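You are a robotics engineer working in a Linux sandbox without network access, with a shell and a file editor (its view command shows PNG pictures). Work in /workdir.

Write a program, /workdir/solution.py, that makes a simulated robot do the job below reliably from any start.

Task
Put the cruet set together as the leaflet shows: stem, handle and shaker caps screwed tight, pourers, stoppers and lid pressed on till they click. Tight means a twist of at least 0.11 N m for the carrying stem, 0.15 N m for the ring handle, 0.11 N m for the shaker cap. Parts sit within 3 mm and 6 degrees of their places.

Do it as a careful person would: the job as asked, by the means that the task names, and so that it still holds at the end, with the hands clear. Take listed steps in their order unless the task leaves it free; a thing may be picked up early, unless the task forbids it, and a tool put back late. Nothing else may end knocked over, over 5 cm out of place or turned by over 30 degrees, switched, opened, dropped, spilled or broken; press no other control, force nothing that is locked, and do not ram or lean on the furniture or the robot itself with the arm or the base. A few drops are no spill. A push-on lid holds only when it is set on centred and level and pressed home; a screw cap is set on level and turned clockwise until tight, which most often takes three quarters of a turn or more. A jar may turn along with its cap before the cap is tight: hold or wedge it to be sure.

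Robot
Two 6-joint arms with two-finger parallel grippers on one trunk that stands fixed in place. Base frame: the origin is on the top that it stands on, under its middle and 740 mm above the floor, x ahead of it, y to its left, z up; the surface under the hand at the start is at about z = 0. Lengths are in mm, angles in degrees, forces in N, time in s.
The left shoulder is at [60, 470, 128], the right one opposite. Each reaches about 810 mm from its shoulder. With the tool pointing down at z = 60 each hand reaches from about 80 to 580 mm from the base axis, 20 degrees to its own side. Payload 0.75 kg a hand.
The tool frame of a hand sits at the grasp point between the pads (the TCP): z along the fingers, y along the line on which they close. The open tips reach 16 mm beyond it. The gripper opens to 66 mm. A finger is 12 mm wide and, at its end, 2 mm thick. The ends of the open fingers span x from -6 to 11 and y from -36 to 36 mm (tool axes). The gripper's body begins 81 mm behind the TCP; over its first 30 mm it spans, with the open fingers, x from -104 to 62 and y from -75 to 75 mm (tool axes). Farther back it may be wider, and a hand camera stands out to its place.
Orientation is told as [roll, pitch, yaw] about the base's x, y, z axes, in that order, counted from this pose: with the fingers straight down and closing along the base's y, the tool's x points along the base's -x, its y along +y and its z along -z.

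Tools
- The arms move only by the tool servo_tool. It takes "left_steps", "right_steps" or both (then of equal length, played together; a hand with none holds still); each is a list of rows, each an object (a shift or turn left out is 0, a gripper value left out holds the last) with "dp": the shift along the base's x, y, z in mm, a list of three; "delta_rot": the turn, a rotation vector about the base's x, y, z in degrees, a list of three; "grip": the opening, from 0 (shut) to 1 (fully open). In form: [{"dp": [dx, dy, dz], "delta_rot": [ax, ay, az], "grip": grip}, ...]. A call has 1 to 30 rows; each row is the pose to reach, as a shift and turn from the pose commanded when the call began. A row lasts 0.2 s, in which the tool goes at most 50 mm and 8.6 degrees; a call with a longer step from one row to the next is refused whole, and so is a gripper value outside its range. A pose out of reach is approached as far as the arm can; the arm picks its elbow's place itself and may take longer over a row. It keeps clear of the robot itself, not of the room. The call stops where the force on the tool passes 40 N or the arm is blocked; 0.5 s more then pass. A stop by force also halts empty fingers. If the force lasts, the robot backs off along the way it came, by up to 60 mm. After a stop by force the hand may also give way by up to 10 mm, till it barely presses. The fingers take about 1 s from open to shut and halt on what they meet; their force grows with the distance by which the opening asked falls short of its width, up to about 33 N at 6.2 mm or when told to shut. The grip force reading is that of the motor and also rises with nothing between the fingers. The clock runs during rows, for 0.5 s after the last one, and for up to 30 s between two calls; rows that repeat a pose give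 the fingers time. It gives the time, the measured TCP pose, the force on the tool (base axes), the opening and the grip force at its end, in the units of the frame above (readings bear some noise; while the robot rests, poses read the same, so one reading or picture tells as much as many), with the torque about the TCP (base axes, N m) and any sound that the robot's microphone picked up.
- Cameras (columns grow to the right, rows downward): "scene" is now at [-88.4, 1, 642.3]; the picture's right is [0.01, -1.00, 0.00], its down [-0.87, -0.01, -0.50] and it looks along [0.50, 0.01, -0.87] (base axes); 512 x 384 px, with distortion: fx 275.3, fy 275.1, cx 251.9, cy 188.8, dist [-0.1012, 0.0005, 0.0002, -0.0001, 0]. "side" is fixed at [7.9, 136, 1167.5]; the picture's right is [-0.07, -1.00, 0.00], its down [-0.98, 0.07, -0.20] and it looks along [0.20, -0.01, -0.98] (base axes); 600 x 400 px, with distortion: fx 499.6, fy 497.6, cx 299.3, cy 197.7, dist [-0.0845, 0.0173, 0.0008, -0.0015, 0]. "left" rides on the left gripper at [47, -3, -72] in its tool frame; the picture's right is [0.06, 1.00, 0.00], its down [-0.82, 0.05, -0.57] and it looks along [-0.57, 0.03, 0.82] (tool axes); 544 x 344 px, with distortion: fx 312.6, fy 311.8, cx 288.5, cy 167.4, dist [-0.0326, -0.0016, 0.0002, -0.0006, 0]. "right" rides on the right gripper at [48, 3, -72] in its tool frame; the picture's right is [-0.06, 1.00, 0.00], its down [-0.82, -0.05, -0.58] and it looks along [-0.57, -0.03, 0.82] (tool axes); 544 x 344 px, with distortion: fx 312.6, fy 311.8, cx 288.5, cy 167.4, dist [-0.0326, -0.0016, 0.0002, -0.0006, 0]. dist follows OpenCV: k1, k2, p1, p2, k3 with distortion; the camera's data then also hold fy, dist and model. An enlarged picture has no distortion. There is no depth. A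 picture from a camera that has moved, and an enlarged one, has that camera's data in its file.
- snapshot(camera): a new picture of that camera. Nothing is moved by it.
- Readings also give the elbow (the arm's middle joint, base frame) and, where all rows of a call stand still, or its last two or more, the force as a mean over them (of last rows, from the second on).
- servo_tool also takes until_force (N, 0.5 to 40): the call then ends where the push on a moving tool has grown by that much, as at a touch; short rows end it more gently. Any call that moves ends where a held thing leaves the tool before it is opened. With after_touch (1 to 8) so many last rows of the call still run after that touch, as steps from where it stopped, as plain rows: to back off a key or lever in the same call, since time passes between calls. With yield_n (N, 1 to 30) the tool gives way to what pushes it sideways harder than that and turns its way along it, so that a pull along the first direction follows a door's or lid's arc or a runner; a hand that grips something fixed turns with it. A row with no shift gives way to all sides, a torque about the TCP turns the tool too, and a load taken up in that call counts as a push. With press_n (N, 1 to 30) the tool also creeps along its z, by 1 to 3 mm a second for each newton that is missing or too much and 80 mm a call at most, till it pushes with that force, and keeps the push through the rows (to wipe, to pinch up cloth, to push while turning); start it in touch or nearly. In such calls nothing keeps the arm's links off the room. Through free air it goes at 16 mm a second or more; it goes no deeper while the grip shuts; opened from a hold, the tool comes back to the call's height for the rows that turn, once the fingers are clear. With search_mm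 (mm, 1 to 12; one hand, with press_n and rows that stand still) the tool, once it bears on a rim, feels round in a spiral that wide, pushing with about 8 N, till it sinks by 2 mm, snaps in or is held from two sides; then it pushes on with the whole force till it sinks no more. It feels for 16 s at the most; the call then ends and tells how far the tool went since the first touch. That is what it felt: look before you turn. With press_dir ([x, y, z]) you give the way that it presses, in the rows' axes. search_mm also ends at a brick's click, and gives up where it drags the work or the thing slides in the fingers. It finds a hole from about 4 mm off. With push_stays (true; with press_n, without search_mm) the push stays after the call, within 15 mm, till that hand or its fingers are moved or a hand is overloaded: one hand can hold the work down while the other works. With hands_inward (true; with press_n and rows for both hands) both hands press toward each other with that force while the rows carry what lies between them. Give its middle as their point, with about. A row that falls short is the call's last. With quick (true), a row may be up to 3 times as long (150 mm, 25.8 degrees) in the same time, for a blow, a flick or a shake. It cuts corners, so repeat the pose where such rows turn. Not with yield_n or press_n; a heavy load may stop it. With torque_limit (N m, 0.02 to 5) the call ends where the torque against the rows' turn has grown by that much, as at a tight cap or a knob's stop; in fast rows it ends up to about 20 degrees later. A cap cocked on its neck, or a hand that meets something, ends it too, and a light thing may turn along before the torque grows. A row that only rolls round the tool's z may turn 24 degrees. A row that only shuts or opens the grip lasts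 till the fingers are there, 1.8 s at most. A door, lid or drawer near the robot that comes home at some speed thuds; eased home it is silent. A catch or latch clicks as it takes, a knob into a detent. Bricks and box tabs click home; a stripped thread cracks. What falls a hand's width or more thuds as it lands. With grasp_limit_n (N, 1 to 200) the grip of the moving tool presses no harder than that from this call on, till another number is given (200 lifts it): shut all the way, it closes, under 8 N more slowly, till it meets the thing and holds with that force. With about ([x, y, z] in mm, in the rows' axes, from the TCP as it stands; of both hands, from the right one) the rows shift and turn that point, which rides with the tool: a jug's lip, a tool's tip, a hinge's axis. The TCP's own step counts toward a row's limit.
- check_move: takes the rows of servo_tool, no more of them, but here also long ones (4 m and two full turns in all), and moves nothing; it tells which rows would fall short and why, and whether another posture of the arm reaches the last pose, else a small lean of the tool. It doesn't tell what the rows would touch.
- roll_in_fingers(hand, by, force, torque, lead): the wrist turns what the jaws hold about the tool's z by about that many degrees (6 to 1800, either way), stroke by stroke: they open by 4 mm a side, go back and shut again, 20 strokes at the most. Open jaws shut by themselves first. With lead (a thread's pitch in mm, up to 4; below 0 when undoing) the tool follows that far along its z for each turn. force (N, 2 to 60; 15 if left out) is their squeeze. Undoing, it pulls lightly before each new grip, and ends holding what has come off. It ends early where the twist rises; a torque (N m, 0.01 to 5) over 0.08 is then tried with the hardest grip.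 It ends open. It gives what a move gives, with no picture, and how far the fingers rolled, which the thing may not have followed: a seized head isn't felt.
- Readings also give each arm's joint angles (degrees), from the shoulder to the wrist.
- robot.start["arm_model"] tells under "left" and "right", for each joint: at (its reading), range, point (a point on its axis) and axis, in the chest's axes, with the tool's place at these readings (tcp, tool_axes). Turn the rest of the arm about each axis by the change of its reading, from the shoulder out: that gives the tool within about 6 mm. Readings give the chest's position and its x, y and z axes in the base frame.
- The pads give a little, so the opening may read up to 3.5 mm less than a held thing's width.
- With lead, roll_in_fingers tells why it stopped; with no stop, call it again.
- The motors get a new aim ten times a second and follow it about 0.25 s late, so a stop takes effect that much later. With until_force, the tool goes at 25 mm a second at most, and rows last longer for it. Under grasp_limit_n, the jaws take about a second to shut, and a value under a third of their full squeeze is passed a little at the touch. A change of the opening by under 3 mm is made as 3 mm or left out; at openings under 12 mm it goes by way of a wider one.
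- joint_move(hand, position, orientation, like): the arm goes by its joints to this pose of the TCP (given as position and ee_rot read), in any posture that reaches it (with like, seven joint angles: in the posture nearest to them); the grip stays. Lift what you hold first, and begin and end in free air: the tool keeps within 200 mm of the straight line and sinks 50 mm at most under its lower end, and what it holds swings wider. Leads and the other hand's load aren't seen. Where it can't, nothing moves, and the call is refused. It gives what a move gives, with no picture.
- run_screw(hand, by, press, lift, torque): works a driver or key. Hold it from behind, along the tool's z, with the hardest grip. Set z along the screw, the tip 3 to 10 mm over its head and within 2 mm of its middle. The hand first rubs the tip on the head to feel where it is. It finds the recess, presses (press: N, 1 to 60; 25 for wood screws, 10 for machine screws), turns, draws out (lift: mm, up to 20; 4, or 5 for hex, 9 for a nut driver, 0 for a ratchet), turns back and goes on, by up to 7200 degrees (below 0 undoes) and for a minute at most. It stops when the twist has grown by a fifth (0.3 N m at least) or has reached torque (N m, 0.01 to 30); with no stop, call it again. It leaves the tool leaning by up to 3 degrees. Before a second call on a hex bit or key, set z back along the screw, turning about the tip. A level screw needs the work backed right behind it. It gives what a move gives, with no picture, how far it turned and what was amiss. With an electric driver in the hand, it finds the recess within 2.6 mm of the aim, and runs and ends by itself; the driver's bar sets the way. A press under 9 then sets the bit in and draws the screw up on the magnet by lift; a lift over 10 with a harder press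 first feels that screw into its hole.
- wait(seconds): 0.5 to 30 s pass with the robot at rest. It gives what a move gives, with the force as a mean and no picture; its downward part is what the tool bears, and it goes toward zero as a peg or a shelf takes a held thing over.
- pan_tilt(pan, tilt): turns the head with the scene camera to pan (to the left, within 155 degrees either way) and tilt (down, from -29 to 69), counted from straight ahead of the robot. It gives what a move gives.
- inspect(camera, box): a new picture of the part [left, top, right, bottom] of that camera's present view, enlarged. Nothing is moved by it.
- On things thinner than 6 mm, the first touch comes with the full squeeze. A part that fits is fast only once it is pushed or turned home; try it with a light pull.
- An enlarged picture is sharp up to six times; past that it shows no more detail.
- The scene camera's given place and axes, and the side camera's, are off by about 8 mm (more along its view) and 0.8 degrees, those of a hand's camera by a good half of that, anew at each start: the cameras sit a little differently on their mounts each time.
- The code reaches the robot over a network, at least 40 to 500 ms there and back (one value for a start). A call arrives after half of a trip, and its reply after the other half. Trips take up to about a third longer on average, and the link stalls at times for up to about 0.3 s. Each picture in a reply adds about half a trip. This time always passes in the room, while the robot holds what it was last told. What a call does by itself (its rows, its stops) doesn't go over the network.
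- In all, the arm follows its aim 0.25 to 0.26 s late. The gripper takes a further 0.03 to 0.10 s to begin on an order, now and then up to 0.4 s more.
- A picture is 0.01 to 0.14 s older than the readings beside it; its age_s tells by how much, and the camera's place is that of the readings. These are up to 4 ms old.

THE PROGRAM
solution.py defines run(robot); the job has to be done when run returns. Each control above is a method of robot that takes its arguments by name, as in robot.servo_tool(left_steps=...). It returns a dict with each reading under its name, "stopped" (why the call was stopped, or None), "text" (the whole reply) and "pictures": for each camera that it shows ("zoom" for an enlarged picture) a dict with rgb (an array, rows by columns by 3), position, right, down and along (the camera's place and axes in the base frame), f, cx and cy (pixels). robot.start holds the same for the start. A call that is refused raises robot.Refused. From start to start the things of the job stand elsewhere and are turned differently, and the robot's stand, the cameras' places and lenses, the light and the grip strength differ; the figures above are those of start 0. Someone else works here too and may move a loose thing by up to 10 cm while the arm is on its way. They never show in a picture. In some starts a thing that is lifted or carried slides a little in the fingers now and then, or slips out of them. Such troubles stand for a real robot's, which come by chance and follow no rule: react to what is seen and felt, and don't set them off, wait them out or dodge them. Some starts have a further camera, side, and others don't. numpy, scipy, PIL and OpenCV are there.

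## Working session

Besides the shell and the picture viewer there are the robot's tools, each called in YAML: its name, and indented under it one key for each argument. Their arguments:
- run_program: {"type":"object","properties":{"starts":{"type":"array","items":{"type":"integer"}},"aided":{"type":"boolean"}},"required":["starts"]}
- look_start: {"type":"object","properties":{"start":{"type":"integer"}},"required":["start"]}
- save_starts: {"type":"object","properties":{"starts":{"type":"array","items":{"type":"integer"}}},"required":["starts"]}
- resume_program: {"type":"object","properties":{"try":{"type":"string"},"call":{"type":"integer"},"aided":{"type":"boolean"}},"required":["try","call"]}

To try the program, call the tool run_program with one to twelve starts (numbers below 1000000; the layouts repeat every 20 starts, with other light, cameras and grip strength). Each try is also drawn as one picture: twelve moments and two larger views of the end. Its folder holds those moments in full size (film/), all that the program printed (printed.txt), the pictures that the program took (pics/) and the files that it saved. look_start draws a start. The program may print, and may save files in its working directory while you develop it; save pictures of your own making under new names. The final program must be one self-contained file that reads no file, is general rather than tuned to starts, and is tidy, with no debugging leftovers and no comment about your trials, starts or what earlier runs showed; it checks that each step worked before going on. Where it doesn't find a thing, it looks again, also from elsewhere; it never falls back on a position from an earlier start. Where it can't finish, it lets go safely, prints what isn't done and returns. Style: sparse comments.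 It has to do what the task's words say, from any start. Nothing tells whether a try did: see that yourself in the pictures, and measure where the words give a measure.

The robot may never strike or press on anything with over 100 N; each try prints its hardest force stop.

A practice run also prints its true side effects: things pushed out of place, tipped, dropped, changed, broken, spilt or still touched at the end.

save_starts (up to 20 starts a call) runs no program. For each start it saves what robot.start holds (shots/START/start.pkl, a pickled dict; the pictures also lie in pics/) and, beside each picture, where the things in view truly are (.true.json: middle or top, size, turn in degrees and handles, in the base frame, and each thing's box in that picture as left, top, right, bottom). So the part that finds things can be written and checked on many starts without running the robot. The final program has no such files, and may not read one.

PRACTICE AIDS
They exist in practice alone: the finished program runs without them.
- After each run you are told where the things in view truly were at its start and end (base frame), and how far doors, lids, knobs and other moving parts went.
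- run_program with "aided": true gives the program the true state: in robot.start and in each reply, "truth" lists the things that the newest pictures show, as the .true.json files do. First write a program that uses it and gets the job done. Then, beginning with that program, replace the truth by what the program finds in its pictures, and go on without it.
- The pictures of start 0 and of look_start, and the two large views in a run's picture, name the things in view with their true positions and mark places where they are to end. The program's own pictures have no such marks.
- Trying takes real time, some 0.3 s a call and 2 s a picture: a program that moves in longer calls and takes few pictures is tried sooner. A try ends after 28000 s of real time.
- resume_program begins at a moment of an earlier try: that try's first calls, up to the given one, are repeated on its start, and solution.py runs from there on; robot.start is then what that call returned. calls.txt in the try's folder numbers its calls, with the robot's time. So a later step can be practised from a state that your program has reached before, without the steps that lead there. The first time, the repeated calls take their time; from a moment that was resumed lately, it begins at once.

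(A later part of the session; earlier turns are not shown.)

View /workdir/tmp/a.png

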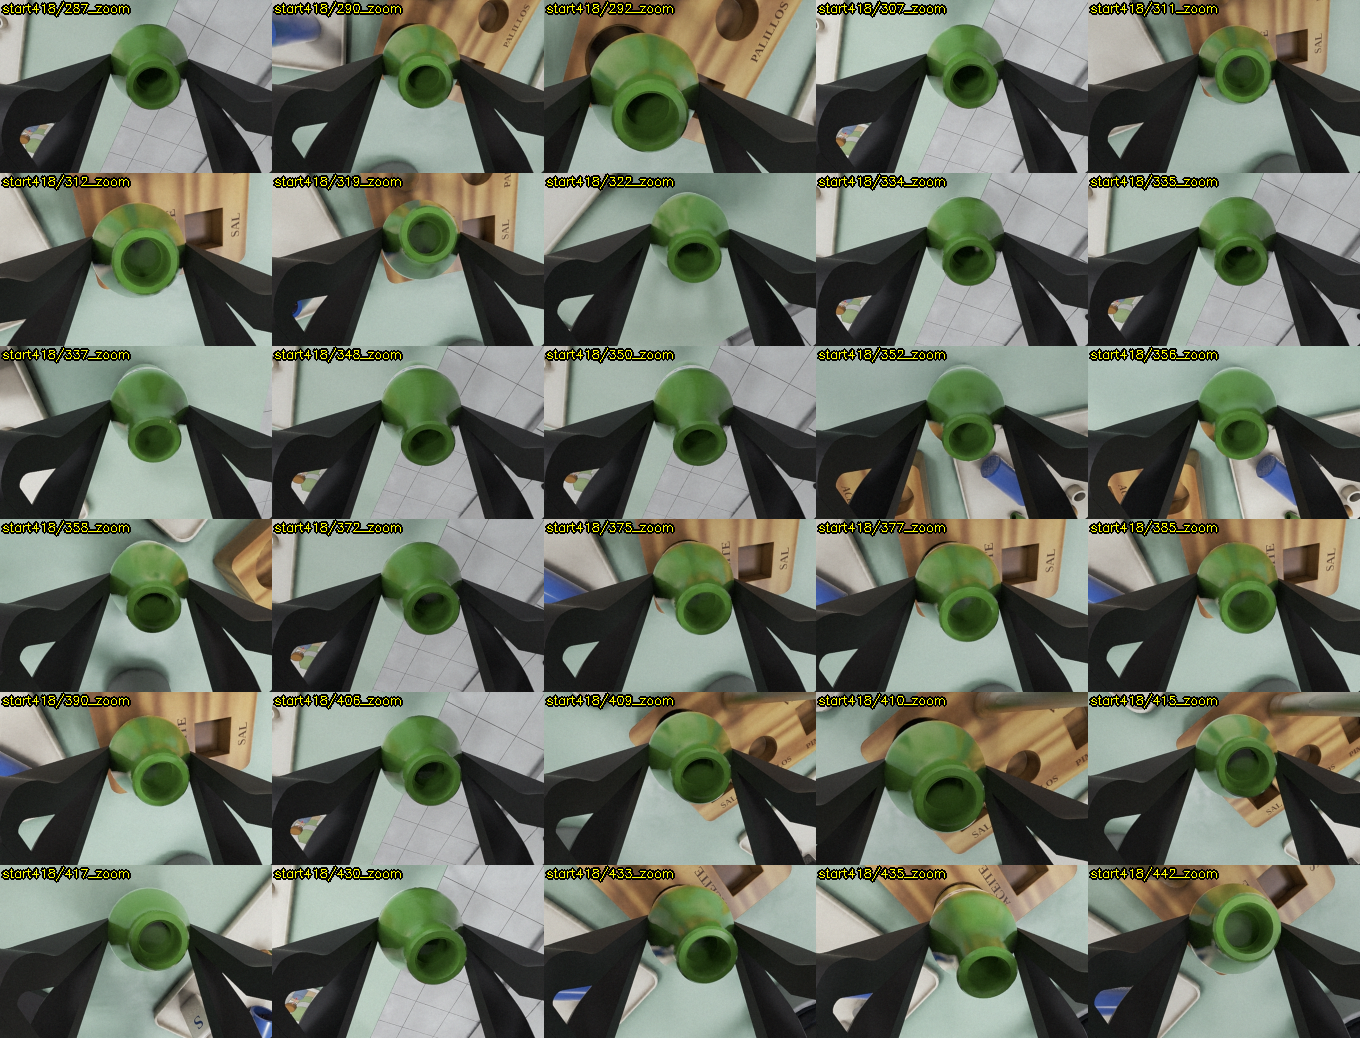

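```bash
cd /workdir; cat src/fit.py; cat dev.py; sed -n 1,68p src/model.py
```

```text
# ---------------------------------------------------------------- shapes

class Lathe:
    """Solid of revolution; the outline runs from the bottom up as (radius, height, crisp edge)."""

    def __init__(self, outline, rings=(), at=(0.0, 0.0)):
        self.r, self.z, self.crisp = np.array(outline, float).T
        self.rings, self.at = rings, np.array([*at, 0.0])
        self.rising = self.z + 1e-6 * np.arange(len(self.z))

    def inside(self, p, margin):
        p = p - self.at
        z = p[..., 2]
        return ((z > self.z[0] - margin) & (z < self.z[-1] + margin)
                & (np.hypot(p[..., 0], p[..., 1]) < np.interp(z, self.rising, self.r) + margin))

    def contour(self, eye, step):
        eye = eye - self.at
        r, z = np.r_[0, self.r, 0], np.r_[self.z[0], self.z, self.z[-1]]
        dr, dz = np.diff(r), np.diff(z)
        rho, facing = max(np.hypot(eye[0], eye[1]), 1e-6), np.arctan2(eye[1], eye[0])
        out = [circle(rr, zz, step) for rr, zz in self.rings if z[0] < zz < z[-1] or abs(eye[2] - zz) > 0.2 * rho]
        for i in range(1, len(r) - 1):
            P, D = circle(r[i], z[i], step)
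            toward = (P[:, :2] @ eye[:2]) / r[i] - r[i]
            below, above = (dz[k] * toward - dr[k] * (eye[2] - z[i]) > 0 for k in (i - 1, i))
            keep = (below | above) if self.crisp[i - 1] else (below ^ above)
            out.append((P[keep], D[keep]))
            c = (r[i] - dr[i] / dz[i] * (z[i] - eye[2])) / rho if dz[i] > 1e-6 else 2
            if abs(c) < 1:
                for a in facing + np.array([-1, 1]) * np.arccos(c):
                    u = np.array([np.cos(a), np.sin(a), 0])
                    out.append(line(u * r[i] + Z * z[i], u * r[i + 1] + Z * z[i + 1], step))
        P, D = join(out)
        return P + self.at, D


class Slab:
    """Upright box with rounded corners."""

    def __init__(self, half_x, half_y, corner, low, high, lines=()):
        self.half, self.corner, self.low, self.high = np.array([half_x, half_y]), corner, low, high
        self.lines = lines

    def inside(self, p, margin):
        over = np.maximum(np.abs(p[..., :2]) - (self.half - self.corner), 0)
        return ((p[..., 2] > self.low - margin) & (p[..., 2] < self.high + margin)
                & (np.hypot(over[..., 0], over[..., 1]) < self.corner + margin))

    def contour(self, eye, step):
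        out = [make(step) for make in self.lines]
        for z in (self.low, self.high):
            P, D = rectangle(*self.half, z, step, trim=self.corner)
            seen = (np.cross(D, Z) * (eye - P)).sum(1) > 0
            keep = seen | ((eye[2] > z) == (z == self.high))
            out.append((P[keep], D[keep]))
        posts = np.array([[1, 1], [-1, 1], [-1, -1], [1, -1]]) * (self.half - self.corner)
        ahead = unit(-eye[:2])
        across = np.array([-ahead[1], ahead[0]])
        if np.any(np.abs(eye[:2]) > self.half):
            for s in (-1, 1):
                rel = posts - eye[:2]
                k = np.argmax(np.arctan2(s * rel @ across, rel @ ahead))
                c = posts[k] + s * self.corner * unit([-rel[k, 1], rel[k, 0]])
                out.append(line(np.r_[c, self.low + 1], np.r_[c, self.high - 1], step))
        return join(out)


class Hoop:
    """Torus that stands in the x-z plane."""

    def __init__(self, radius, tube, height):
        self.radius, self.tube, self.height = radius, tube, height

    def inside(self, p, margin):
        return np.hypot(np.hypot(p[..., 0], p[..., 2] - self.height) - self.radius, p[..., 1]) < self.tube + margin

    def contour(self, eye, step):
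        C, D = (v[:, [0, 2, 1]] for v in circle(self.radius, 0, step))
        C = C + Z * self.height
        rays = (C - eye) / np.linalg.norm(C - eye, axis=1)[:, None]
        n = np.cross(D, rays)
        slant = np.linalg.norm(n, axis=1)
        keep = slant > 0.35
        out = [(C[keep] + s * self.tube * n[keep] / slant[keep, None], D[keep]) for s in (-1, 1)]
        for i in np.flatnonzero(~keep & (slant <= np.roll(slant, 1)) & (slant < np.roll(slant, -1))):
            side = unit(np.cross(rays[i], Y))
            P, along = (v @ [side, np.cross(rays[i], side), rays[i]] for v in circle(self.tube, 0, step / 2))
            out.append((C[i] + P, along))
        return join(out)


def circle(r, z, step, at=(0.0, 0.0)):
    a = np.linspace(0, 2 * np.pi, max(8, int(2 * np.pi * r / step)), endpoint=False)
    c, s = np.cos(a), np.sin(a)
    return np.column_stack([at[0] + r * c, at[1] + r * s, z + 0 * a]), np.column_stack([-s, c, 0 * a])


def line(a, b, step):
    n = max(1, int(round(np.linalg.norm(b - a) / step)))
    return a + np.outer((np.arange(n) + 0.5) / n, b - a), np.tile(unit(b - a), (n, 1))


def rectangle(hx, hy, z, step, at=(0.0, 0.0), trim=1.5):
    c = np.array([[hx, hy, z], [-hx, hy, z], [-hx, -hy, z], [hx, -hy, z]]) + [*at, 0]
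    return join([line(a + trim * unit(b - a), b - trim * unit(b - a), step) for a, b in zip(c, np.roll(c, -1, 0))])


def join(pieces):
    return np.concatenate([p for p, _ in pieces]), np.concatenate([d for _, d in pieces])


MARCH = np.array([1, 2, 3.5, 5, 7, 10, 13, 17, 21, 26, 32, 39, 47, 56, 66, 78, 92, 108, 126])


def hidden(shapes, P, eye, margin):
    """Which points the shapes hide; each ray is probed near its point and where it passes the shapes."""
    rays = eye - P
    rays /= np.linalg.norm(rays, axis=1)[:, None]
    lead = np.maximum(-(P * rays).sum(1, keepdims=True) - 25, 0)
    steps = np.c_[MARCH + 0 * lead, MARCH + lead] if lead.max(initial=0) > 15 else MARCH[None]
    pts = P[:, None] + steps[..., None] * rays[:, None]
    return np.any([s.inside(pts, margin).any(1) for s in shapes], axis=0)


def outline(shapes, eye, step):
    """Edge points and their directions, as seen from an eye in the thing's own frame."""
    P, D = join([s.contour(eye, step) for s in shapes])
    keep = ~hidden(shapes, P, eye, -0.25)
    return P[keep], D[keep]


# ---------------------------------------------------------------- pictures and edge fitting

class View:
    """An undistorted picture with its camera frame and a mask of what the fingers cover."""

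    def __init__(self, picture, camera):
        self.rgb = picture['rgb']
        self.f, self.centre = picture['f'], np.array([picture['cx'], picture['cy']]) - 0.5
        self.size = np.array(self.rgb.shape[1::-1])
        self.camera = camera
        self.smooth = cv2.GaussianBlur(self.rgb.astype(np.float32), (0, 0), 0.8)
        self.covered = np.zeros(self.rgb.shape[:2], np.uint8)

    def pixel(self, pts):
        """Pixels of points given in the camera's frame."""
        return self.f * pts[..., :2] / np.maximum(pts[..., 2:], 1.0) + self.centre

    def project(self, pts):
        return self.pixel(apply(inv(self.camera), pts))

    def on_table(self, T):
        """A fitted pose moved along the line of sight till it stands on the table."""
        eye = self.camera[:3, 3]
        return standing(eye + (T[:3, 3] - eye) * eye[2] / (eye[2] - T[2, 3]), bearing(T[:, 0]))

    def clear(self, uv, border=3):
        ok = np.all((uv > border) & (uv < self.size - 1 - border), axis=-1)
        i = np.clip(uv, 0, self.size - 1).astype(int)
        return ok & (self.covered[i[..., 1], i[..., 0]] == 0)

    def sample(self, uv, image=None):
        image = self.smooth if image is None else image
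        flat = uv.reshape(-1, uv.shape[-2], 2).astype(np.float32)
        out = cv2.remap(image, flat, None, cv2.INTER_LINEAR, borderMode=cv2.BORDER_REPLICATE)
        return out.reshape(uv.shape[:-1] + image.shape[2:])

    def edges(self, shapes, T, others=(), spacing=5.0):
        """Visible edge points of a thing at pose T: own coordinates, pixels and picture normals."""
        M = inv(self.camera) @ T
        P, D = outline(shapes, inv(M)[:3, 3], max(0.5, spacing * max(M[2, 3], 60) / self.f))
        uv = self.pixel(apply(M, P))
        along = self.pixel(apply(M, P + 0.2 * D)) - uv
        size = np.linalg.norm(along, axis=1)
        keep = self.clear(uv) & (size > 0.03 * self.f / max(M[2, 3], 60)) & (apply(M, P)[:, 2] > 20)
        for other, U in others:
            if keep.any():
                back = inv(U)
                keep[keep] = ~hidden(other, apply(back @ T, P[keep]), apply(back, self.camera[:3, 3]), 1.2)
        along = along[keep] / size[keep, None]
        return P[keep], uv[keep], np.column_stack([-along[:, 1], along[:, 0]])

    def glare(self, shapes, T):
        """The share of a thing's outline that lies where the picture is overexposed."""
        uv = self.edges(shapes, T)[1]
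        return np.mean(self.sample(uv).min(1) > 245) if len(uv) else 0.0

    def profiles(self, uv, normal, reach):
        """Edge strength along each normal, from -reach to reach pixels."""
        steps = np.arange(-reach - 1, reach + 2.0)
        along = np.column_stack([normal[:, 1], -normal[:, 0]])
        line_pts = uv[:, None] + steps[None, :, None] * normal[:, None]
        colour = sum(self.sample(line_pts + k * along[:, None]) for k in (-1.5, 0, 1.5)) / 3
        strength = np.linalg.norm(colour[:, 2:] - colour[:, :-2], axis=2) / 2
        return strength * self.clear(line_pts[:, 1:-1], 1)

    def match(self, uv, normal, reach):
        """Offset of the likeliest edge along each normal, and how far it can be trusted."""
        g = self.profiles(uv, normal, reach + 1)
        mid = g[:, 1:-1]
        offsets = np.arange(-reach, reach + 1.0)
        peak = (mid >= g[:, :-2]) & (mid > g[:, 2:])
        merit = peak * mid / (mid + 10) * np.exp(-0.5 * (offsets / (0.6 * reach)) ** 2)
        k, rows = merit.argmax(1), np.arange(len(g))
        a, b, c = g[rows, k], g[rows, k + 1], g[rows, k + 2]
        fine = 0.5 * (a - c) / np.minimum(a - 2 * b + c, -1e-6)
        return offsets[k] + np.clip(fine, -0.5, 0.5), (merit[rows, k] > 0) * b * b / (b * b + 25)

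    def best_shift(self, uv, normal, reach):
        """The shift in the picture that puts the most edge under the given edge points."""
        stride = max(1.0, reach / 22)
        blur = cv2.GaussianBlur(self.smooth, (0, 0), 0.6 * stride)
        gx, gy = (cv2.Sobel(blur, cv2.CV_32F, *d) / 8 * stride ** 0.5 for d in ((1, 0), (0, 1)))
        free = (self.covered == 0).astype(np.float32)
        tensor = np.dstack([(gx * gx).sum(2), 2 * (gx * gy).sum(2), (gy * gy).sum(2)]) * free[..., None]
        every = max(1, len(uv) // 160)
        uv, normal = uv[::every], normal[::every]
        grid = np.arange(-reach, reach + 0.1, stride)
        shifts = np.stack(np.meshgrid(grid, grid), -1).reshape(-1, 2)
        t = self.sample(uv[None] + shifts[:, None], tensor)
        across = (t * np.column_stack([normal[:, 0] ** 2, normal[:, 0] * normal[:, 1], normal[:, 1] ** 2])).sum(2)
        total = t[..., 0] + t[..., 2]
        score = (np.maximum(across, 0) ** 2 / (total + 1e-3) / (total + 16)).mean(1)
        return shifts[np.argmax(score - 0.04 * (shifts ** 2).sum(1) / reach ** 2)]


class Fit:
    """A fitted pose, with the share of edge points that were found and their number."""

    def __init__(self, pose, share, count, information=None):
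        self.pose, self.share, self.count, self.information = pose, share, count, information


def best_of(*fits):
    return max(fits, key=lambda fit: fit.share)


def belief(shift, rotation, axes=np.eye(3), pivot=np.zeros(3)):
    """Information matrix of a pose known to so many mm and degrees along given axes, about a pivot."""
    sigma = np.r_[np.broadcast_to(shift, 3), np.broadcast_to(rotation, 3)]
    lever = np.eye(6)
    lever[:3, 3:] = np.radians(np.cross(np.eye(3), pivot)).T
    A = np.kron(np.eye(2), axes.T) @ lever
    return A.T @ np.diag(1.0 / sigma ** 2) @ A


def pixel_rates(view, T, P):
    """Pixels per mm of shift and per degree of turn of a thing, for each of its points."""
    arm = P @ T[:3, :3].T
    c = apply(inv(view.camera), arm + T[:3, 3])
    d = np.zeros((len(P), 2, 3))
    d[:, 0, 0] = d[:, 1, 1] = view.f / c[:, 2]
    d[:, :, 2] = -view.f * c[:, :2] / c[:, 2:] ** 2
    d = d @ view.camera[:3, :3].T
    return np.concatenate([d, np.radians(np.cross(arm[:, None], d))], axis=2)


def refine(views, shapes, guess, prior, others=(), search=0.0, start=None):
    """Fits a thing's pose to the edges in the views; search is how many mm the guess may be off."""
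    T = guess if start is None else start
    main = views[0]
    if search:
        P, uv, normal = main.edges(shapes, T, others)
        if len(P) < 12:
            return Fit(T, 0.0, 0)
        depth = apply(inv(main.camera) @ T, P)[:, 2].mean()
        shift = main.best_shift(uv, normal, max(4.0, search * main.f / depth))
        J = pixel_rates(main, T, P).mean(0)
        T = step_pose(T, np.linalg.solve(4 * J.T @ J + prior, 4 * J.T @ shift))
    share = count = 0
    H = np.zeros((6, 6))
    for reach in (12, 8, 5, 3, 3):
        found = []
        for view in views:
            P, uv, normal = view.edges(shapes, T, others)
            if len(P):
                offset, trust = view.match(uv, normal, reach)
                found.append((view, P, uv + offset[:, None] * normal, normal, trust))
        count = sum(len(f[1]) for f in found)
        if count < 12:
            return Fit(T, 0.0, count)
        trust = np.concatenate([f[4] for f in found])
        for width in (0.6 * reach, 0.35 * reach, 0.25 * reach):
            J = np.concatenate([(pixel_rates(v, T, P) * n[..., None]).sum(1) for v, P, _, n, _ in found])
            miss = np.concatenate([((aim - v.project(apply(T, P))) * n).sum(1) for v, P, aim, n, _ in found])
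            w = trust / (1 + (miss / width) ** 2) ** 2 * min(0.5, 60.0 / count)
            H = J.T @ (J * w[:, None])
            T = step_pose(T, np.linalg.solve(H + prior, J.T @ (w * miss) - prior @ pose_gap(T, guess)))
        share = float(np.mean(trust * np.exp(-0.5 * (miss / 1.2) ** 2)))
    return Fit(T, share, count, H)
import pickle, json, os, sys
from mont import mont
def load_src(*names):
    code=''.join(open(f'/workdir/src/{n}.py').read() for n in names)
    g={}
    exec(compile(code,'src','exec'),g)
    return g
import cv2, numpy as np
np.set_printoptions(precision=2,suppress=True,linewidth=200)
def ld(path):
    L=pickle.load(open(path,'rb'))
    for p in L:
        if 'rgb' in p: p['rgb']=cv2.imdecode(p['rgb'],1)
    return L
def camframe(p):
    T=np.eye(4); R=np.column_stack([p['right'],p['down'],p['along']]); u,_,vt=np.linalg.svd(R); T[:3,:3]=u@vt; T[:3,3]=p['position']; return T
def draw(view,items,scale=1,others=(),img=None):
    im=cv2.resize(view.rgb[...,::-1],None,fx=scale,fy=scale,interpolation=cv2.INTER_CUBIC).copy() if img is None else img
    for shapes,T,col in items:
        P,uv,n=view.edges(shapes,T,others)
        for u in uv:
            cv2.circle(im,tuple(np.round(((u+0.5)*scale-0.5)*16).astype(int)),14,col,-1,cv2.LINE_AA,4)
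    return im
def truth(s):
    T={}
    for cam in ('scene','side','left','right'):
        f=f'/workdir/shots/{s}/pics/000_{cam}.true.json'
        if os.path.exists(f):
            for t in json.load(open(f))['things']:
                if 'size' in t: T[(t['name'],str(t['centre']))]=t
    return list(T.values())


# ---------------------------------------------------------------- the things

BLOCK_TOP, POCKET_FLOOR, TRAY_FLOOR, TRAY_RIM = 35.0, 13.0, 4.0, 17.0
BLOCK_HALF, TRAY_HALF = np.array([105.0, 75.0]), np.array([135.0, 105.0])
SEATS = {'oil cruet': (-63.0, 36.0), 'vinegar cruet': (63.0, 36.0), 'stem': (0.0, 36.0),
         'salt shaker': (-66.0, -33.0), 'pepper shaker': (66.0, -33.0), 'pot': (0.0, -33.0)}
POCKETS = [lambda step: circle(28.3, BLOCK_TOP, step, SEATS['oil cruet']),
           lambda step: circle(25.3, BLOCK_TOP, step, SEATS['vinegar cruet']),
           lambda step: circle(16.7, BLOCK_TOP, step, SEATS['pot']),
           lambda step: rectangle(17.8, 17.8, BLOCK_TOP, step, SEATS['salt shaker']),
           lambda step: rectangle(17.8, 17.8, BLOCK_TOP, step, SEATS['pepper shaker'])]


class Kind:
    """A kind of thing, standing on its own origin.

    bulk: sections as (radius, bottom, top); hold: height and width of the grip;
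    period: after how many degrees it looks the same again, 0 if it is round;
    core: points inside the part that has its colour, by default inside the widest section.
    """

    def __init__(self, shapes, bulk, hold=(0, 0), period=0, core=None):
        self.shapes, self.bulk, self.period = shapes, bulk, period
        self.grip_height, self.width = hold
        self.height, self.radius = bulk[-1][2], max(b[0] for b in bulk)
        corner = 1.35 if period == 90 else 1.0
        self.points = np.concatenate([circle(r * corner, z, 8.0)[0] for r, low, high in bulk
                                      for z in np.linspace(low, high, 2 + int((high - low) / 20))])
        self.core = filling(*max(bulk)) if core is None else core


def box_points(low, high, step):
    axes = [np.linspace(a, b, 2 + int((b - a) / step)) for a, b in zip(low, high)]
    pts = np.array(list(itertools.product(*axes)))
    return pts[np.any((pts == low) | (pts == high), axis=1)]


def filling(r, low, high):
    return np.concatenate([circle(0.8 * r, z, r)[0] for z in np.linspace(low + 2, high - 2, 4)])


def sheet(half_x, half_y, z):
    return np.array([(x * half_x, y * half_y, z) for x in np.linspace(-1, 1, 7) for y in np.linspace(-1, 1, 5)])


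def bottle(r, shoulder_z, neck, neck_z, bore, height, label, grip):
    rise = neck_z - shoulder_z
    curve = [(r + (neck - r) * k, shoulder_z + rise * t, 0)
             for t, k in ((0, 0), (0.24, 0.05), (0.55, 0.55), (0.77, 0.88), (1, 1))]
    shape = Lathe([(r - 1.5, 0, 0), (r, 1.5, 0), *curve, (neck, height - 1, 0), (neck - 1, height, 1)],
                  rings=[(bore, height), *((r + 0.1, z) for z in label)])
    bulk = [(r + 0.3, 0, shoulder_z + 10), (0.72 * r, shoulder_z + 10, neck_z - 8), (neck + 0.3, neck_z - 8, height)]
    return Kind([shape], bulk, hold=(grip, 2 * r))


def pourer(cork, spout):
    shape = Lathe([(cork - 1.1, 0, 0), (cork, 1.1, 0), (cork, 12.1, 0), (13.45, 12.1, 1), (13.45, 22.9, 0),
                   (13.2, 23.1, 1), (spout, 23.1, 0), (spout, 36.3, 1), (spout - 1, 37.3, 1)])
    return Kind([shape], [(cork, 0, 12.1), (13.4, 12.1, 23.1), (spout, 23.1, 37.3)], hold=(18, 26.8))


def stopper(bore):
    return Kind([Lathe([(8, 0, 1), (8, 18.3, 0), (6, 21.6, 1)], rings=[(bore, 0)])], [(8, 0, 21.6)], hold=(12, 16))


OIL = bottle(27.45, 59.3, 12.4, 92.4, 9.05, 105, (44, 59.3), 42)
```

```bash
cd /workdir; sed -n 90,400p src/model.py; grep -n "^def \|^class " src/see.py src/plan.py src/kin.py
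```

```text
PEGS = [(0, 0, 0), *itertools.product((-90, 90), (-61, 61), (0,))]
VESSELS, TIPPY = (OIL, VINEGAR, SHAKER, POT), (*POURERS, *STOPPERS)
BLOCK.points = box_points([*-BLOCK_HALF, 0], [*BLOCK_HALF, BLOCK_TOP], 40)
FIXTURES = [(0, 0, 0, 0, 0, 58, 30), (-20, 0, 0, 20, 0, 32, 700),
            *((*shoulder(hand)[:2], 0, 0, 0, r, top) for hand in SIDE for r, top in ((115, 25), (98, 190)))]


def pinch(kind, in_hand):
    """Height and width of the grip on a thing that lies so in the hand: across it, or from end to end."""
    return (kind.height / 2, kind.height) if abs(in_hand[1, 2]) > 0.7 else (kind.grip_height, kind.width)


class Thing:
    """A thing on the table. Once it sits on a base, place is its pose in the base's frame."""

    def __init__(self, name, kind, tint):
        self.name, self.kind, self.tint = name, kind, tint
        self.pose = self.base = self.place = self.seat = None
        self.turned, self.misses, self.snapped, self.held_before, self.done = 0.0, 0, False, False, False
        self.not_at, self.idle, self.twists, self.last_at = [], [], [], 280 * X

    @property
    def middle(self):
        return apply(self.pose, self.kind.height / 2 * Z)

    def lose(self):
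        self.last_at, self.pose = self.middle, None

    def prisms(self):
        """Its bulk as upright prisms: middle x, y, heading, half length, half width, rounding, top."""
        T = self.pose
        if self.kind is BLOCK:
            stud = apply(T, [*SEATS['stem'], 46])
            return [(*T[:2, 3], bearing(T[:, 0]), 97, 67, 8, T[2, 3] + BLOCK_TOP), (*stud[:2], 0, 0, 0, 3, stud[2])]
        if self.kind is TRAY:
            out = [(*T[:2, 3], bearing(T[:, 0]), *TRAY_HALF, 0, TRAY_FLOOR - 3),
                   (*T[:2, 3], 0, 0, 0, 1, TRAY_FLOOR + 5)]
            for s, across in itertools.product((-1, 1), np.eye(2)):
                edge = apply(T, np.r_[s * (TRAY_HALF - 2) * across, 0])
                out.append((*edge[:2], bearing(T[:, 0]), *TRAY_HALF * (1 - across), 2, TRAY_RIM))
            return out
        out = []
        for i, (r, low, high) in enumerate(self.kind.bulk):
            c = apply(T, (low + high) / 2 * Z)
            if stance(T) == 1:
                out.append((*c[:2], bearing(T[:, 2]), (high - low) / 2, r, 0, c[2] + r))
            else:
                half = r - 2 if self.kind.period == 90 and i == 0 else 0
                out.append((*c[:2], bearing(T[:, 0]), half, half, r - half, c[2] + (high - low) / 2))
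        return out


# ---------------------------------------------------------------- the hand

TIP = 16.4
FINGER = np.array([(TIP, -1.5, 8.5, 1.7), (-10, -11, 13.5, 14), (-50, -26, 24, 30), (-81, -30, 30, 30)])
HOUSINGS = [((-32, -75, -115), (32, 75, -80)), ((35, -14, -95), (62, 14, -58)),
            ((-104, -45, -150), (-30, 45, -81)), ((-35, -35, -235), (35, 35, -115))]


def finger_points(width, levels=(TIP, 13, 9, 4, -2, -9, -17, -26, -36, -47, -58, -70)):
    out = []
    for z in levels:
        back, front, thick = (np.interp(-z, -FINGER[:, 0], FINGER[:, k]) for k in (1, 2, 3))
        out += [(x, s * (width / 2 + y), z) for s in (-1, 1) for y in (0, thick)
                for x in np.linspace(back, front, 3 if z > -20 else 5)]
    return np.array(out)


HOUSING = np.concatenate([box_points(low, high, step) for (low, high), step in zip(HOUSINGS, (13, 11, 15, 24))])


class Fingers:
    """The edges of the fingertips that a hand's camera sees, in the tool's frame."""

    def __init__(self, width):
        self.half = width / 2 - 0.12

    def inside(self, p, margin):
        return np.zeros(p.shape[:-1], bool)

    def contour(self, eye, step):
        path = np.array([(-14.4, 3.6, -19.6), (-1.5, 0, TIP), (8.5, 0, TIP), (8.5, 1.7, TIP), (13.4, 13.8, -9.6)])
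        path = path + self.half * Y
        return join([line(a * (1, s, 1), b * (1, s, 1), step) for s in (-1, 1) for a, b in zip(path, path[1:])])
src/see.py:14:def panorama(robot):
src/see.py:25:def stitch(tiles, f=800.0):
src/see.py:42:def changes(view, earlier):
src/see.py:50:def stances(kind, toppled=False, askew=False):
src/see.py:63:def flipped(kind, T):
src/see.py:67:def rested(kind, T):
src/see.py:78:def screens(thing, T, things):
src/see.py:84:def best_fit(view, kind, guesses, screen, search):
src/see.py:96:def weigh(views, kind, T, screen):
src/see.py:107:def scrutinise(views, kind, poses, screen):
src/see.py:123:def tumbles(kind, count, scatter):
src/see.py:131:def ground(spots, things):
src/see.py:141:class Finder:
src/plan.py:5:class Room:
src/plan.py:31:def body_clearance(room, hand, T):
src/plan.py:38:def route(room, arm, goal):
src/plan.py:71:def explore(first, last, free, tries=700):
src/plan.py:103:def grasp(kind, spin, lean, roll=0):
src/plan.py:109:def grip_leans(kind, start, goal):
src/plan.py:121:def grip_spins(kind, pose):
src/plan.py:133:def seating(in_hand, goal, like, step=1):
src/plan.py:139:def way_out(kind, pose, T):
src/plan.py:145:def awkwardness(room, hand, T, opening, *shifts):
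src/plan.py:157:def lookout(room, arm, target, roll, lean, distance):
src/plan.py:170:def doubt(view, thing, point, others):
src/plan.py:180:def vantage(room, arm, seat, hover, things):
src/plan.py:198:def cheapest(options):
src/plan.py:202:def fits_in_hand(kind, lean):
src/kin.py:22:def unit(v):
src/kin.py:26:def turn(vec):
src/kin.py:31:def turn_of(R):
src/kin.py:35:def frame(p=(0, 0, 0), R=np.eye(3)):
src/kin.py:41:def inv(T):
src/kin.py:45:def apply(T, pts):
src/kin.py:49:def wrap(a, period=360.0):
src/kin.py:53:def angle(a, b):
src/kin.py:57:def bearing(v):
src/kin.py:61:def shifted(T, d):
src/kin.py:65:def spun(T, degrees, centre):
src/kin.py:71:def standing(p, yaw=0.0):
src/kin.py:75:def stance(T):
src/kin.py:80:def step_pose(T, x):
src/kin.py:84:def pose_gap(T, U):
src/kin.py:88:def state_of(T):
src/kin.py:93:def frame_of(state):
src/kin.py:97:def shoulder(hand):
src/kin.py:101:def links(hand, q):
src/kin.py:112:def fk(hand, q):
src/kin.py:116:def outreach(q):
src/kin.py:121:def span(hand, T):
src/kin.py:126:def ik(hand, T):
src/kin.py:139:def strain(hand, T):
src/kin.py:148:def read_pose(reply, hand):
src/kin.py:153:def camera_frame(picture):
```

```bash
cd /workdir; sed -n 60,122p src/see.py; sed -n 100,215p src/plan.py; sed -n 145,160p src/kin.py; sed -n 270,278p src/job.py
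```

```text
    return out + [flipped(kind, out[0])] * (toppled and kind in (CAP, LID, POT))


def flipped(kind, T):
    return T @ frame(kind.height * Z, DOWN)


def rested(kind, T):
    """A fitted pose without the tilt and roll that only stand for its errors."""
    if abs(T[2, 2]) > 0.97:
        R = turn(bearing(T[:, 0]) * Z) @ turn(90 * stance(T) * X)
        return frame(apply(T, kind.grip_height * Z) - kind.grip_height * R[:, 2], R)
    level = unit(np.cross(Z, T[:3, 2]))
    flat = frame(T[:3, 3], np.column_stack([level, np.cross(T[:3, 2], level), T[:3, 2]]))
    roll = wrap(bearing((inv(flat) @ T)[:, 0]), kind.period or 1)
    return flat @ standing([0, 0, 0], roll * (abs(roll) > 8))


def screens(thing, T, things):
    """The shapes that may hide parts of a thing at a pose."""
    return [(t.kind.shapes, t.pose) for t in things if t is not thing and t.kind is not TRAY
            and np.linalg.norm(t.middle[:2] - T[:2, 3]) < 110 + thing.kind.radius + 20 * (t.kind is BLOCK)]


def best_fit(view, kind, guesses, screen, search):
    """The best fit from several guesses, each a pose with its prior; a poor one is tried again from all around."""
    tries = [(refine([view], kind.shapes, T, prior, screen, search), T, prior) for T, prior in guesses]
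    if len(tries) > 1: log('   options', [(round(o[0].share, 2), round(bearing(o[1][:, 2])) if abs(o[1][2, 2]) < .9 else round(o[1][2, 2])) for o in sorted(tries, key=lambda o: -o[0].share)[:6]])  # dev
    fit, T, prior = max(tries, key=lambda t: t[0].share)
    around = np.r_[[0 * Z], view.camera[:3, :3].T, -view.camera[:3, :3].T]
    for k, step in enumerate((2.5, 2, 4, 1.5)):
        starts = [shifted(fit.pose if k else T, step * d) for d in around if fit.share < SURE]
        fit = best_of(fit, *(refine([view], kind.shapes, T, prior, screen, 1.0, U) for U in starts))
    return refine([view], kind.shapes, T, prior, screen, start=fit.pose)


def weigh(views, kind, T, screen):
    """Fits a thing from a rough pose to one view after another; returns the evidence for it, and the pose."""
    prior, evidence = belief([8, 8, 5], [7, 7, 12], pivot=T[:3, 2] * kind.height / 2), 0.0
    for view in views:
        fit = refine([view], kind.shapes, T, prior, screen, 5 if evidence else 15)
        if fit.share:
            evidence += (fit.share - SEEN) * fit.count * (inv(view.camera) @ fit.pose)[2, 3] / 200
            T, prior = fit.pose, np.linalg.inv(np.linalg.inv(prior + fit.information) + np.eye(6))
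    return evidence, T


def scrutinise(views, kind, poses, screen):
    """The best evidence and pose that come of rough poses; the better ones are turned over and varied at random."""
    chance, pivot = np.random.default_rng(), frame((HOOP.grip_height if kind is RING else kind.height / 2) * Z)
    overturns = [frame(R=turn(degrees * axis)) for axis in (X, Y, Z)
                 for degrees in range(0, 360, 15 if kind is RING and axis is Y else 90) if degrees]
    fits = [weigh(chance.permutation(views), kind, T, screen) for T in poses]
    for keep, tries in ((8, 8), (3, 16), (1, 16)):
        fits = sorted(fits, key=lambda fit: -fit[0])[:keep]
        for i in range(len(fits)):
            slight = [frame(chance.normal(0, [3, 3, 7]), turn(chance.normal(0, [10, 10, 20]))) for _ in range(tries)]
            for change in slight + overturns:
                fit = weigh(chance.permutation(views), kind, fits[i][1] @ pivot @ change @ inv(pivot), screen)
                fits[i] = max(fits[i], fit, key=lambda fit: fit[0])
    return fits[0]


PLAY = 4.5


def grasp(kind, spin, lean, roll=0):
    """The tool in a thing's own frame, with the pads at its grip."""
    R = turn(spin * Z) @ turn(lean * Y) @ turn(roll * Z) @ DOWN
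    return frame(pinch(kind, R.T)[0] * Z - R @ PAD, R)


def grip_leans(kind, start, goal):
    """The leans and rolls of the tool, each after its cost, in which a thing may go from one pose to another.

    A lean below zero brings the camera low, where it sees the seat badly.
    """
    best = {(0, 0): [(0, 0)], (1, 0): [(0, 68), (10, -58)], (1, 1): [(0, 90), (0, -90)], (2, 1): [(0, 135), (0, -135)]}
    out = [(cost + (more / (12 if -40 < lean + more < 0 else 15)) ** 2, lean + more, 0)
           for cost, lean in best.get((stance(start), stance(goal)), ()) for more in range(-35, 45, 5)]
    out = [option for option in out if fits_in_hand(kind, option[1])]
    return sorted(out + [(3, 90, 90), (3, -90, 90)] * (stance(start) == stance(goal) == 1 and kind.height < 45))


def grip_spins(kind, pose):
    """The ways round its own axis that a thing can be gripped, each with its cost.

    On a round thing that lies, the jaws may bank to keep clear of a neighbour.
    """
    if stance(pose) != 1:
        return [(spin, 0.0) for spin in range(0, 360, kind.period or 15)]
    level = bearing(pose[:3, :3].T @ np.cross(Z, pose[:3, 2]))
    banks = [-wrap(level, 90)] if kind is SHAKER else [0] if kind is RING else [0, -9, 9, -17, 17, -25, 25]
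    return [(level + side + bank, (bank / 12) ** 2) for side in (-90, 90) for bank in banks]


def seating(in_hand, goal, like, step=1):
    """The tool frame near the given one that brings a held thing to a goal, turned by a multiple of step."""
    spin = bearing((inv(goal) @ like @ in_hand)[:, 0])
    return goal @ standing([0, 0, 0], step * round(spin / step)) @ inv(in_hand)


def way_out(kind, pose, T):
    """The shift that takes open fingers clear of a thing: upward, or backward if the tool lies low."""
    way = unit(Z - T[:3, 1] * T[2, 1]) if T[2, 2] < -0.7 else -T[:3, 2]
    return way * (((apply(pose, kind.points) - apply(T, PAD)) @ way).max() + 20)


def awkwardness(room, hand, T, opening, *shifts):
    """The cost of working at a tool frame and of reaching it by the given shifts."""
    cost = 0.7 * strain(hand, T) + 0.5 * max(strain(hand, shifted(T, d)) for d in shifts)
    body = body_clearance(room, hand, T) if cost < 60 else 0
    if body < 5:
        return np.inf
    fingers = room.clearance(apply(T, finger_points(opening)))
    if fingers < -1.5:
        return np.inf
    return cost + (max(0, 7 - fingers) / 2) ** 2 + 3 * max(0, 2 - fingers) ** 2 + (max(0, 22 - body) / 5) ** 2


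def lookout(room, arm, target, roll, lean, distance):
    """A tool frame, near the one asked for, from which the hand's camera sees a target; else None."""
    ahead, options = bearing(target - shoulder(arm.hand)), []
    for other, extra in itertools.product(range(-40, 50, 5), (0, 40, 80)):
        T = frame_of([0, 0, 0, ahead + roll, 0, other])
        T = shifted(T, target - apply(T, arm.mount[:3, 3] + (distance + extra) * unit([-0.36, 0, 0.93])))
        cost = strain(arm.hand, T) + ((other - lean) / 12) ** 2 + extra / 30
        if (cost < 40 and T[2, 3] > 130 and body_clearance(room, arm.hand, T) > 29
                and room.clearance(apply(T, finger_points(66)) - 25 * Z) > 29):
            options.append((cost, T))
    return cheapest(options)[1] if options else None


def doubt(view, thing, point, others):
    """By how many mm a fit to a view leaves the place of a point on a thing uncertain."""
    P, _, normal = view.edges(thing.kind.shapes, thing.pose, others)
    if len(P) < 20:
        return 9.0
    J = (pixel_rates(view, thing.pose @ frame(point), P - point) * normal[..., None]).sum(1)
    information = belief([6, 6, 2], [0.6, 0.6, 8]) + J.T @ J * min(0.2, 12 / len(P))
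    return float(np.sqrt(np.trace(np.linalg.inv(information)[:2, :2])))


def vantage(room, arm, seat, hover, things):
    """The given tool frame, or one beside it or leaning otherwise, from which a seat is seen past the held part."""
    base, options = seat.base, []
    others = screens(base, base.pose, [t for t in things if t is not arm.load])
    shifts = [0 * Z] + [turn(a * Z) @ [d, 0, 8] for d in (20, 40, 60) for a in range(0, 360, 45)]
    for lean, shift in itertools.product((0, 20, 40) if state_of(hover)[5] < -25 else (0,), shifts):
        way = [step_pose(hover, k / 3 * np.r_[shift, lean * hover[:3, 1]]) for k in (1, 2, 3)]
        gap = min(min(room.clearance(apply(T, arm.outer_points)), body_clearance(room, arm.hand, T)) for T in way)
        if gap > 10 or not options:
            T = way[-1] if options else hover
            view = arm.view_from(T, arm.robot.start['pictures'][arm.hand])
            error = doubt(view, base, seat.place[:3, 3], others + [(arm.load.kind.shapes, T @ arm.in_hand)])
            detour = (np.linalg.norm(shift) / 110) ** 2 + 0.3 * shift.any() + lean / 20
            options.append((error ** 2 + detour + strain(arm.hand, T) / 12, T))
    log('   vantage', pose_gap(cheapest(options)[1], hover), round(cheapest(options)[0], 1))
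    return cheapest(options)[1]


def cheapest(options):
    return min(options, key=lambda option: option[0])


def fits_in_hand(kind, lean):
    """Whether a thing gripped at this lean stays clear of the gripper's body."""
    points = apply(inv(grasp(kind, 0, lean)), kind.points)
    return not any(np.all((points > np.array(low) - 6) & (points < np.array(high) + 6), axis=1).any()
                   for low, high in HOUSINGS)
    return float(np.sum(np.maximum(over, 0) ** 2)) if spare >= 0 else np.inf


def read_pose(reply, hand):
    R = Rotation.from_euler('xyz', reply[hand + '_ee_rot'], degrees=True).as_matrix()
    return frame(reply[hand + '_position'], R @ DOWN)


def camera_frame(picture):
    u, _, vt = np.linalg.svd(np.column_stack([picture['right'], picture['down'], picture['along']]))
    return frame(picture['position'], u @ vt)
        return fit

    def examine_load(self, arm, knocked=False):
        """Fits the held thing to a new picture; it may have slid between the pads, or swung when it was knocked."""
        part = arm.load
        view = arm.view(padded(apply(part.pose, part.kind.points), 8))
        tool, best = arm.pose, SEEN
        T = tool @ arm.in_hand
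        pad = apply(tool, PAD) - T[:3, 3]
```

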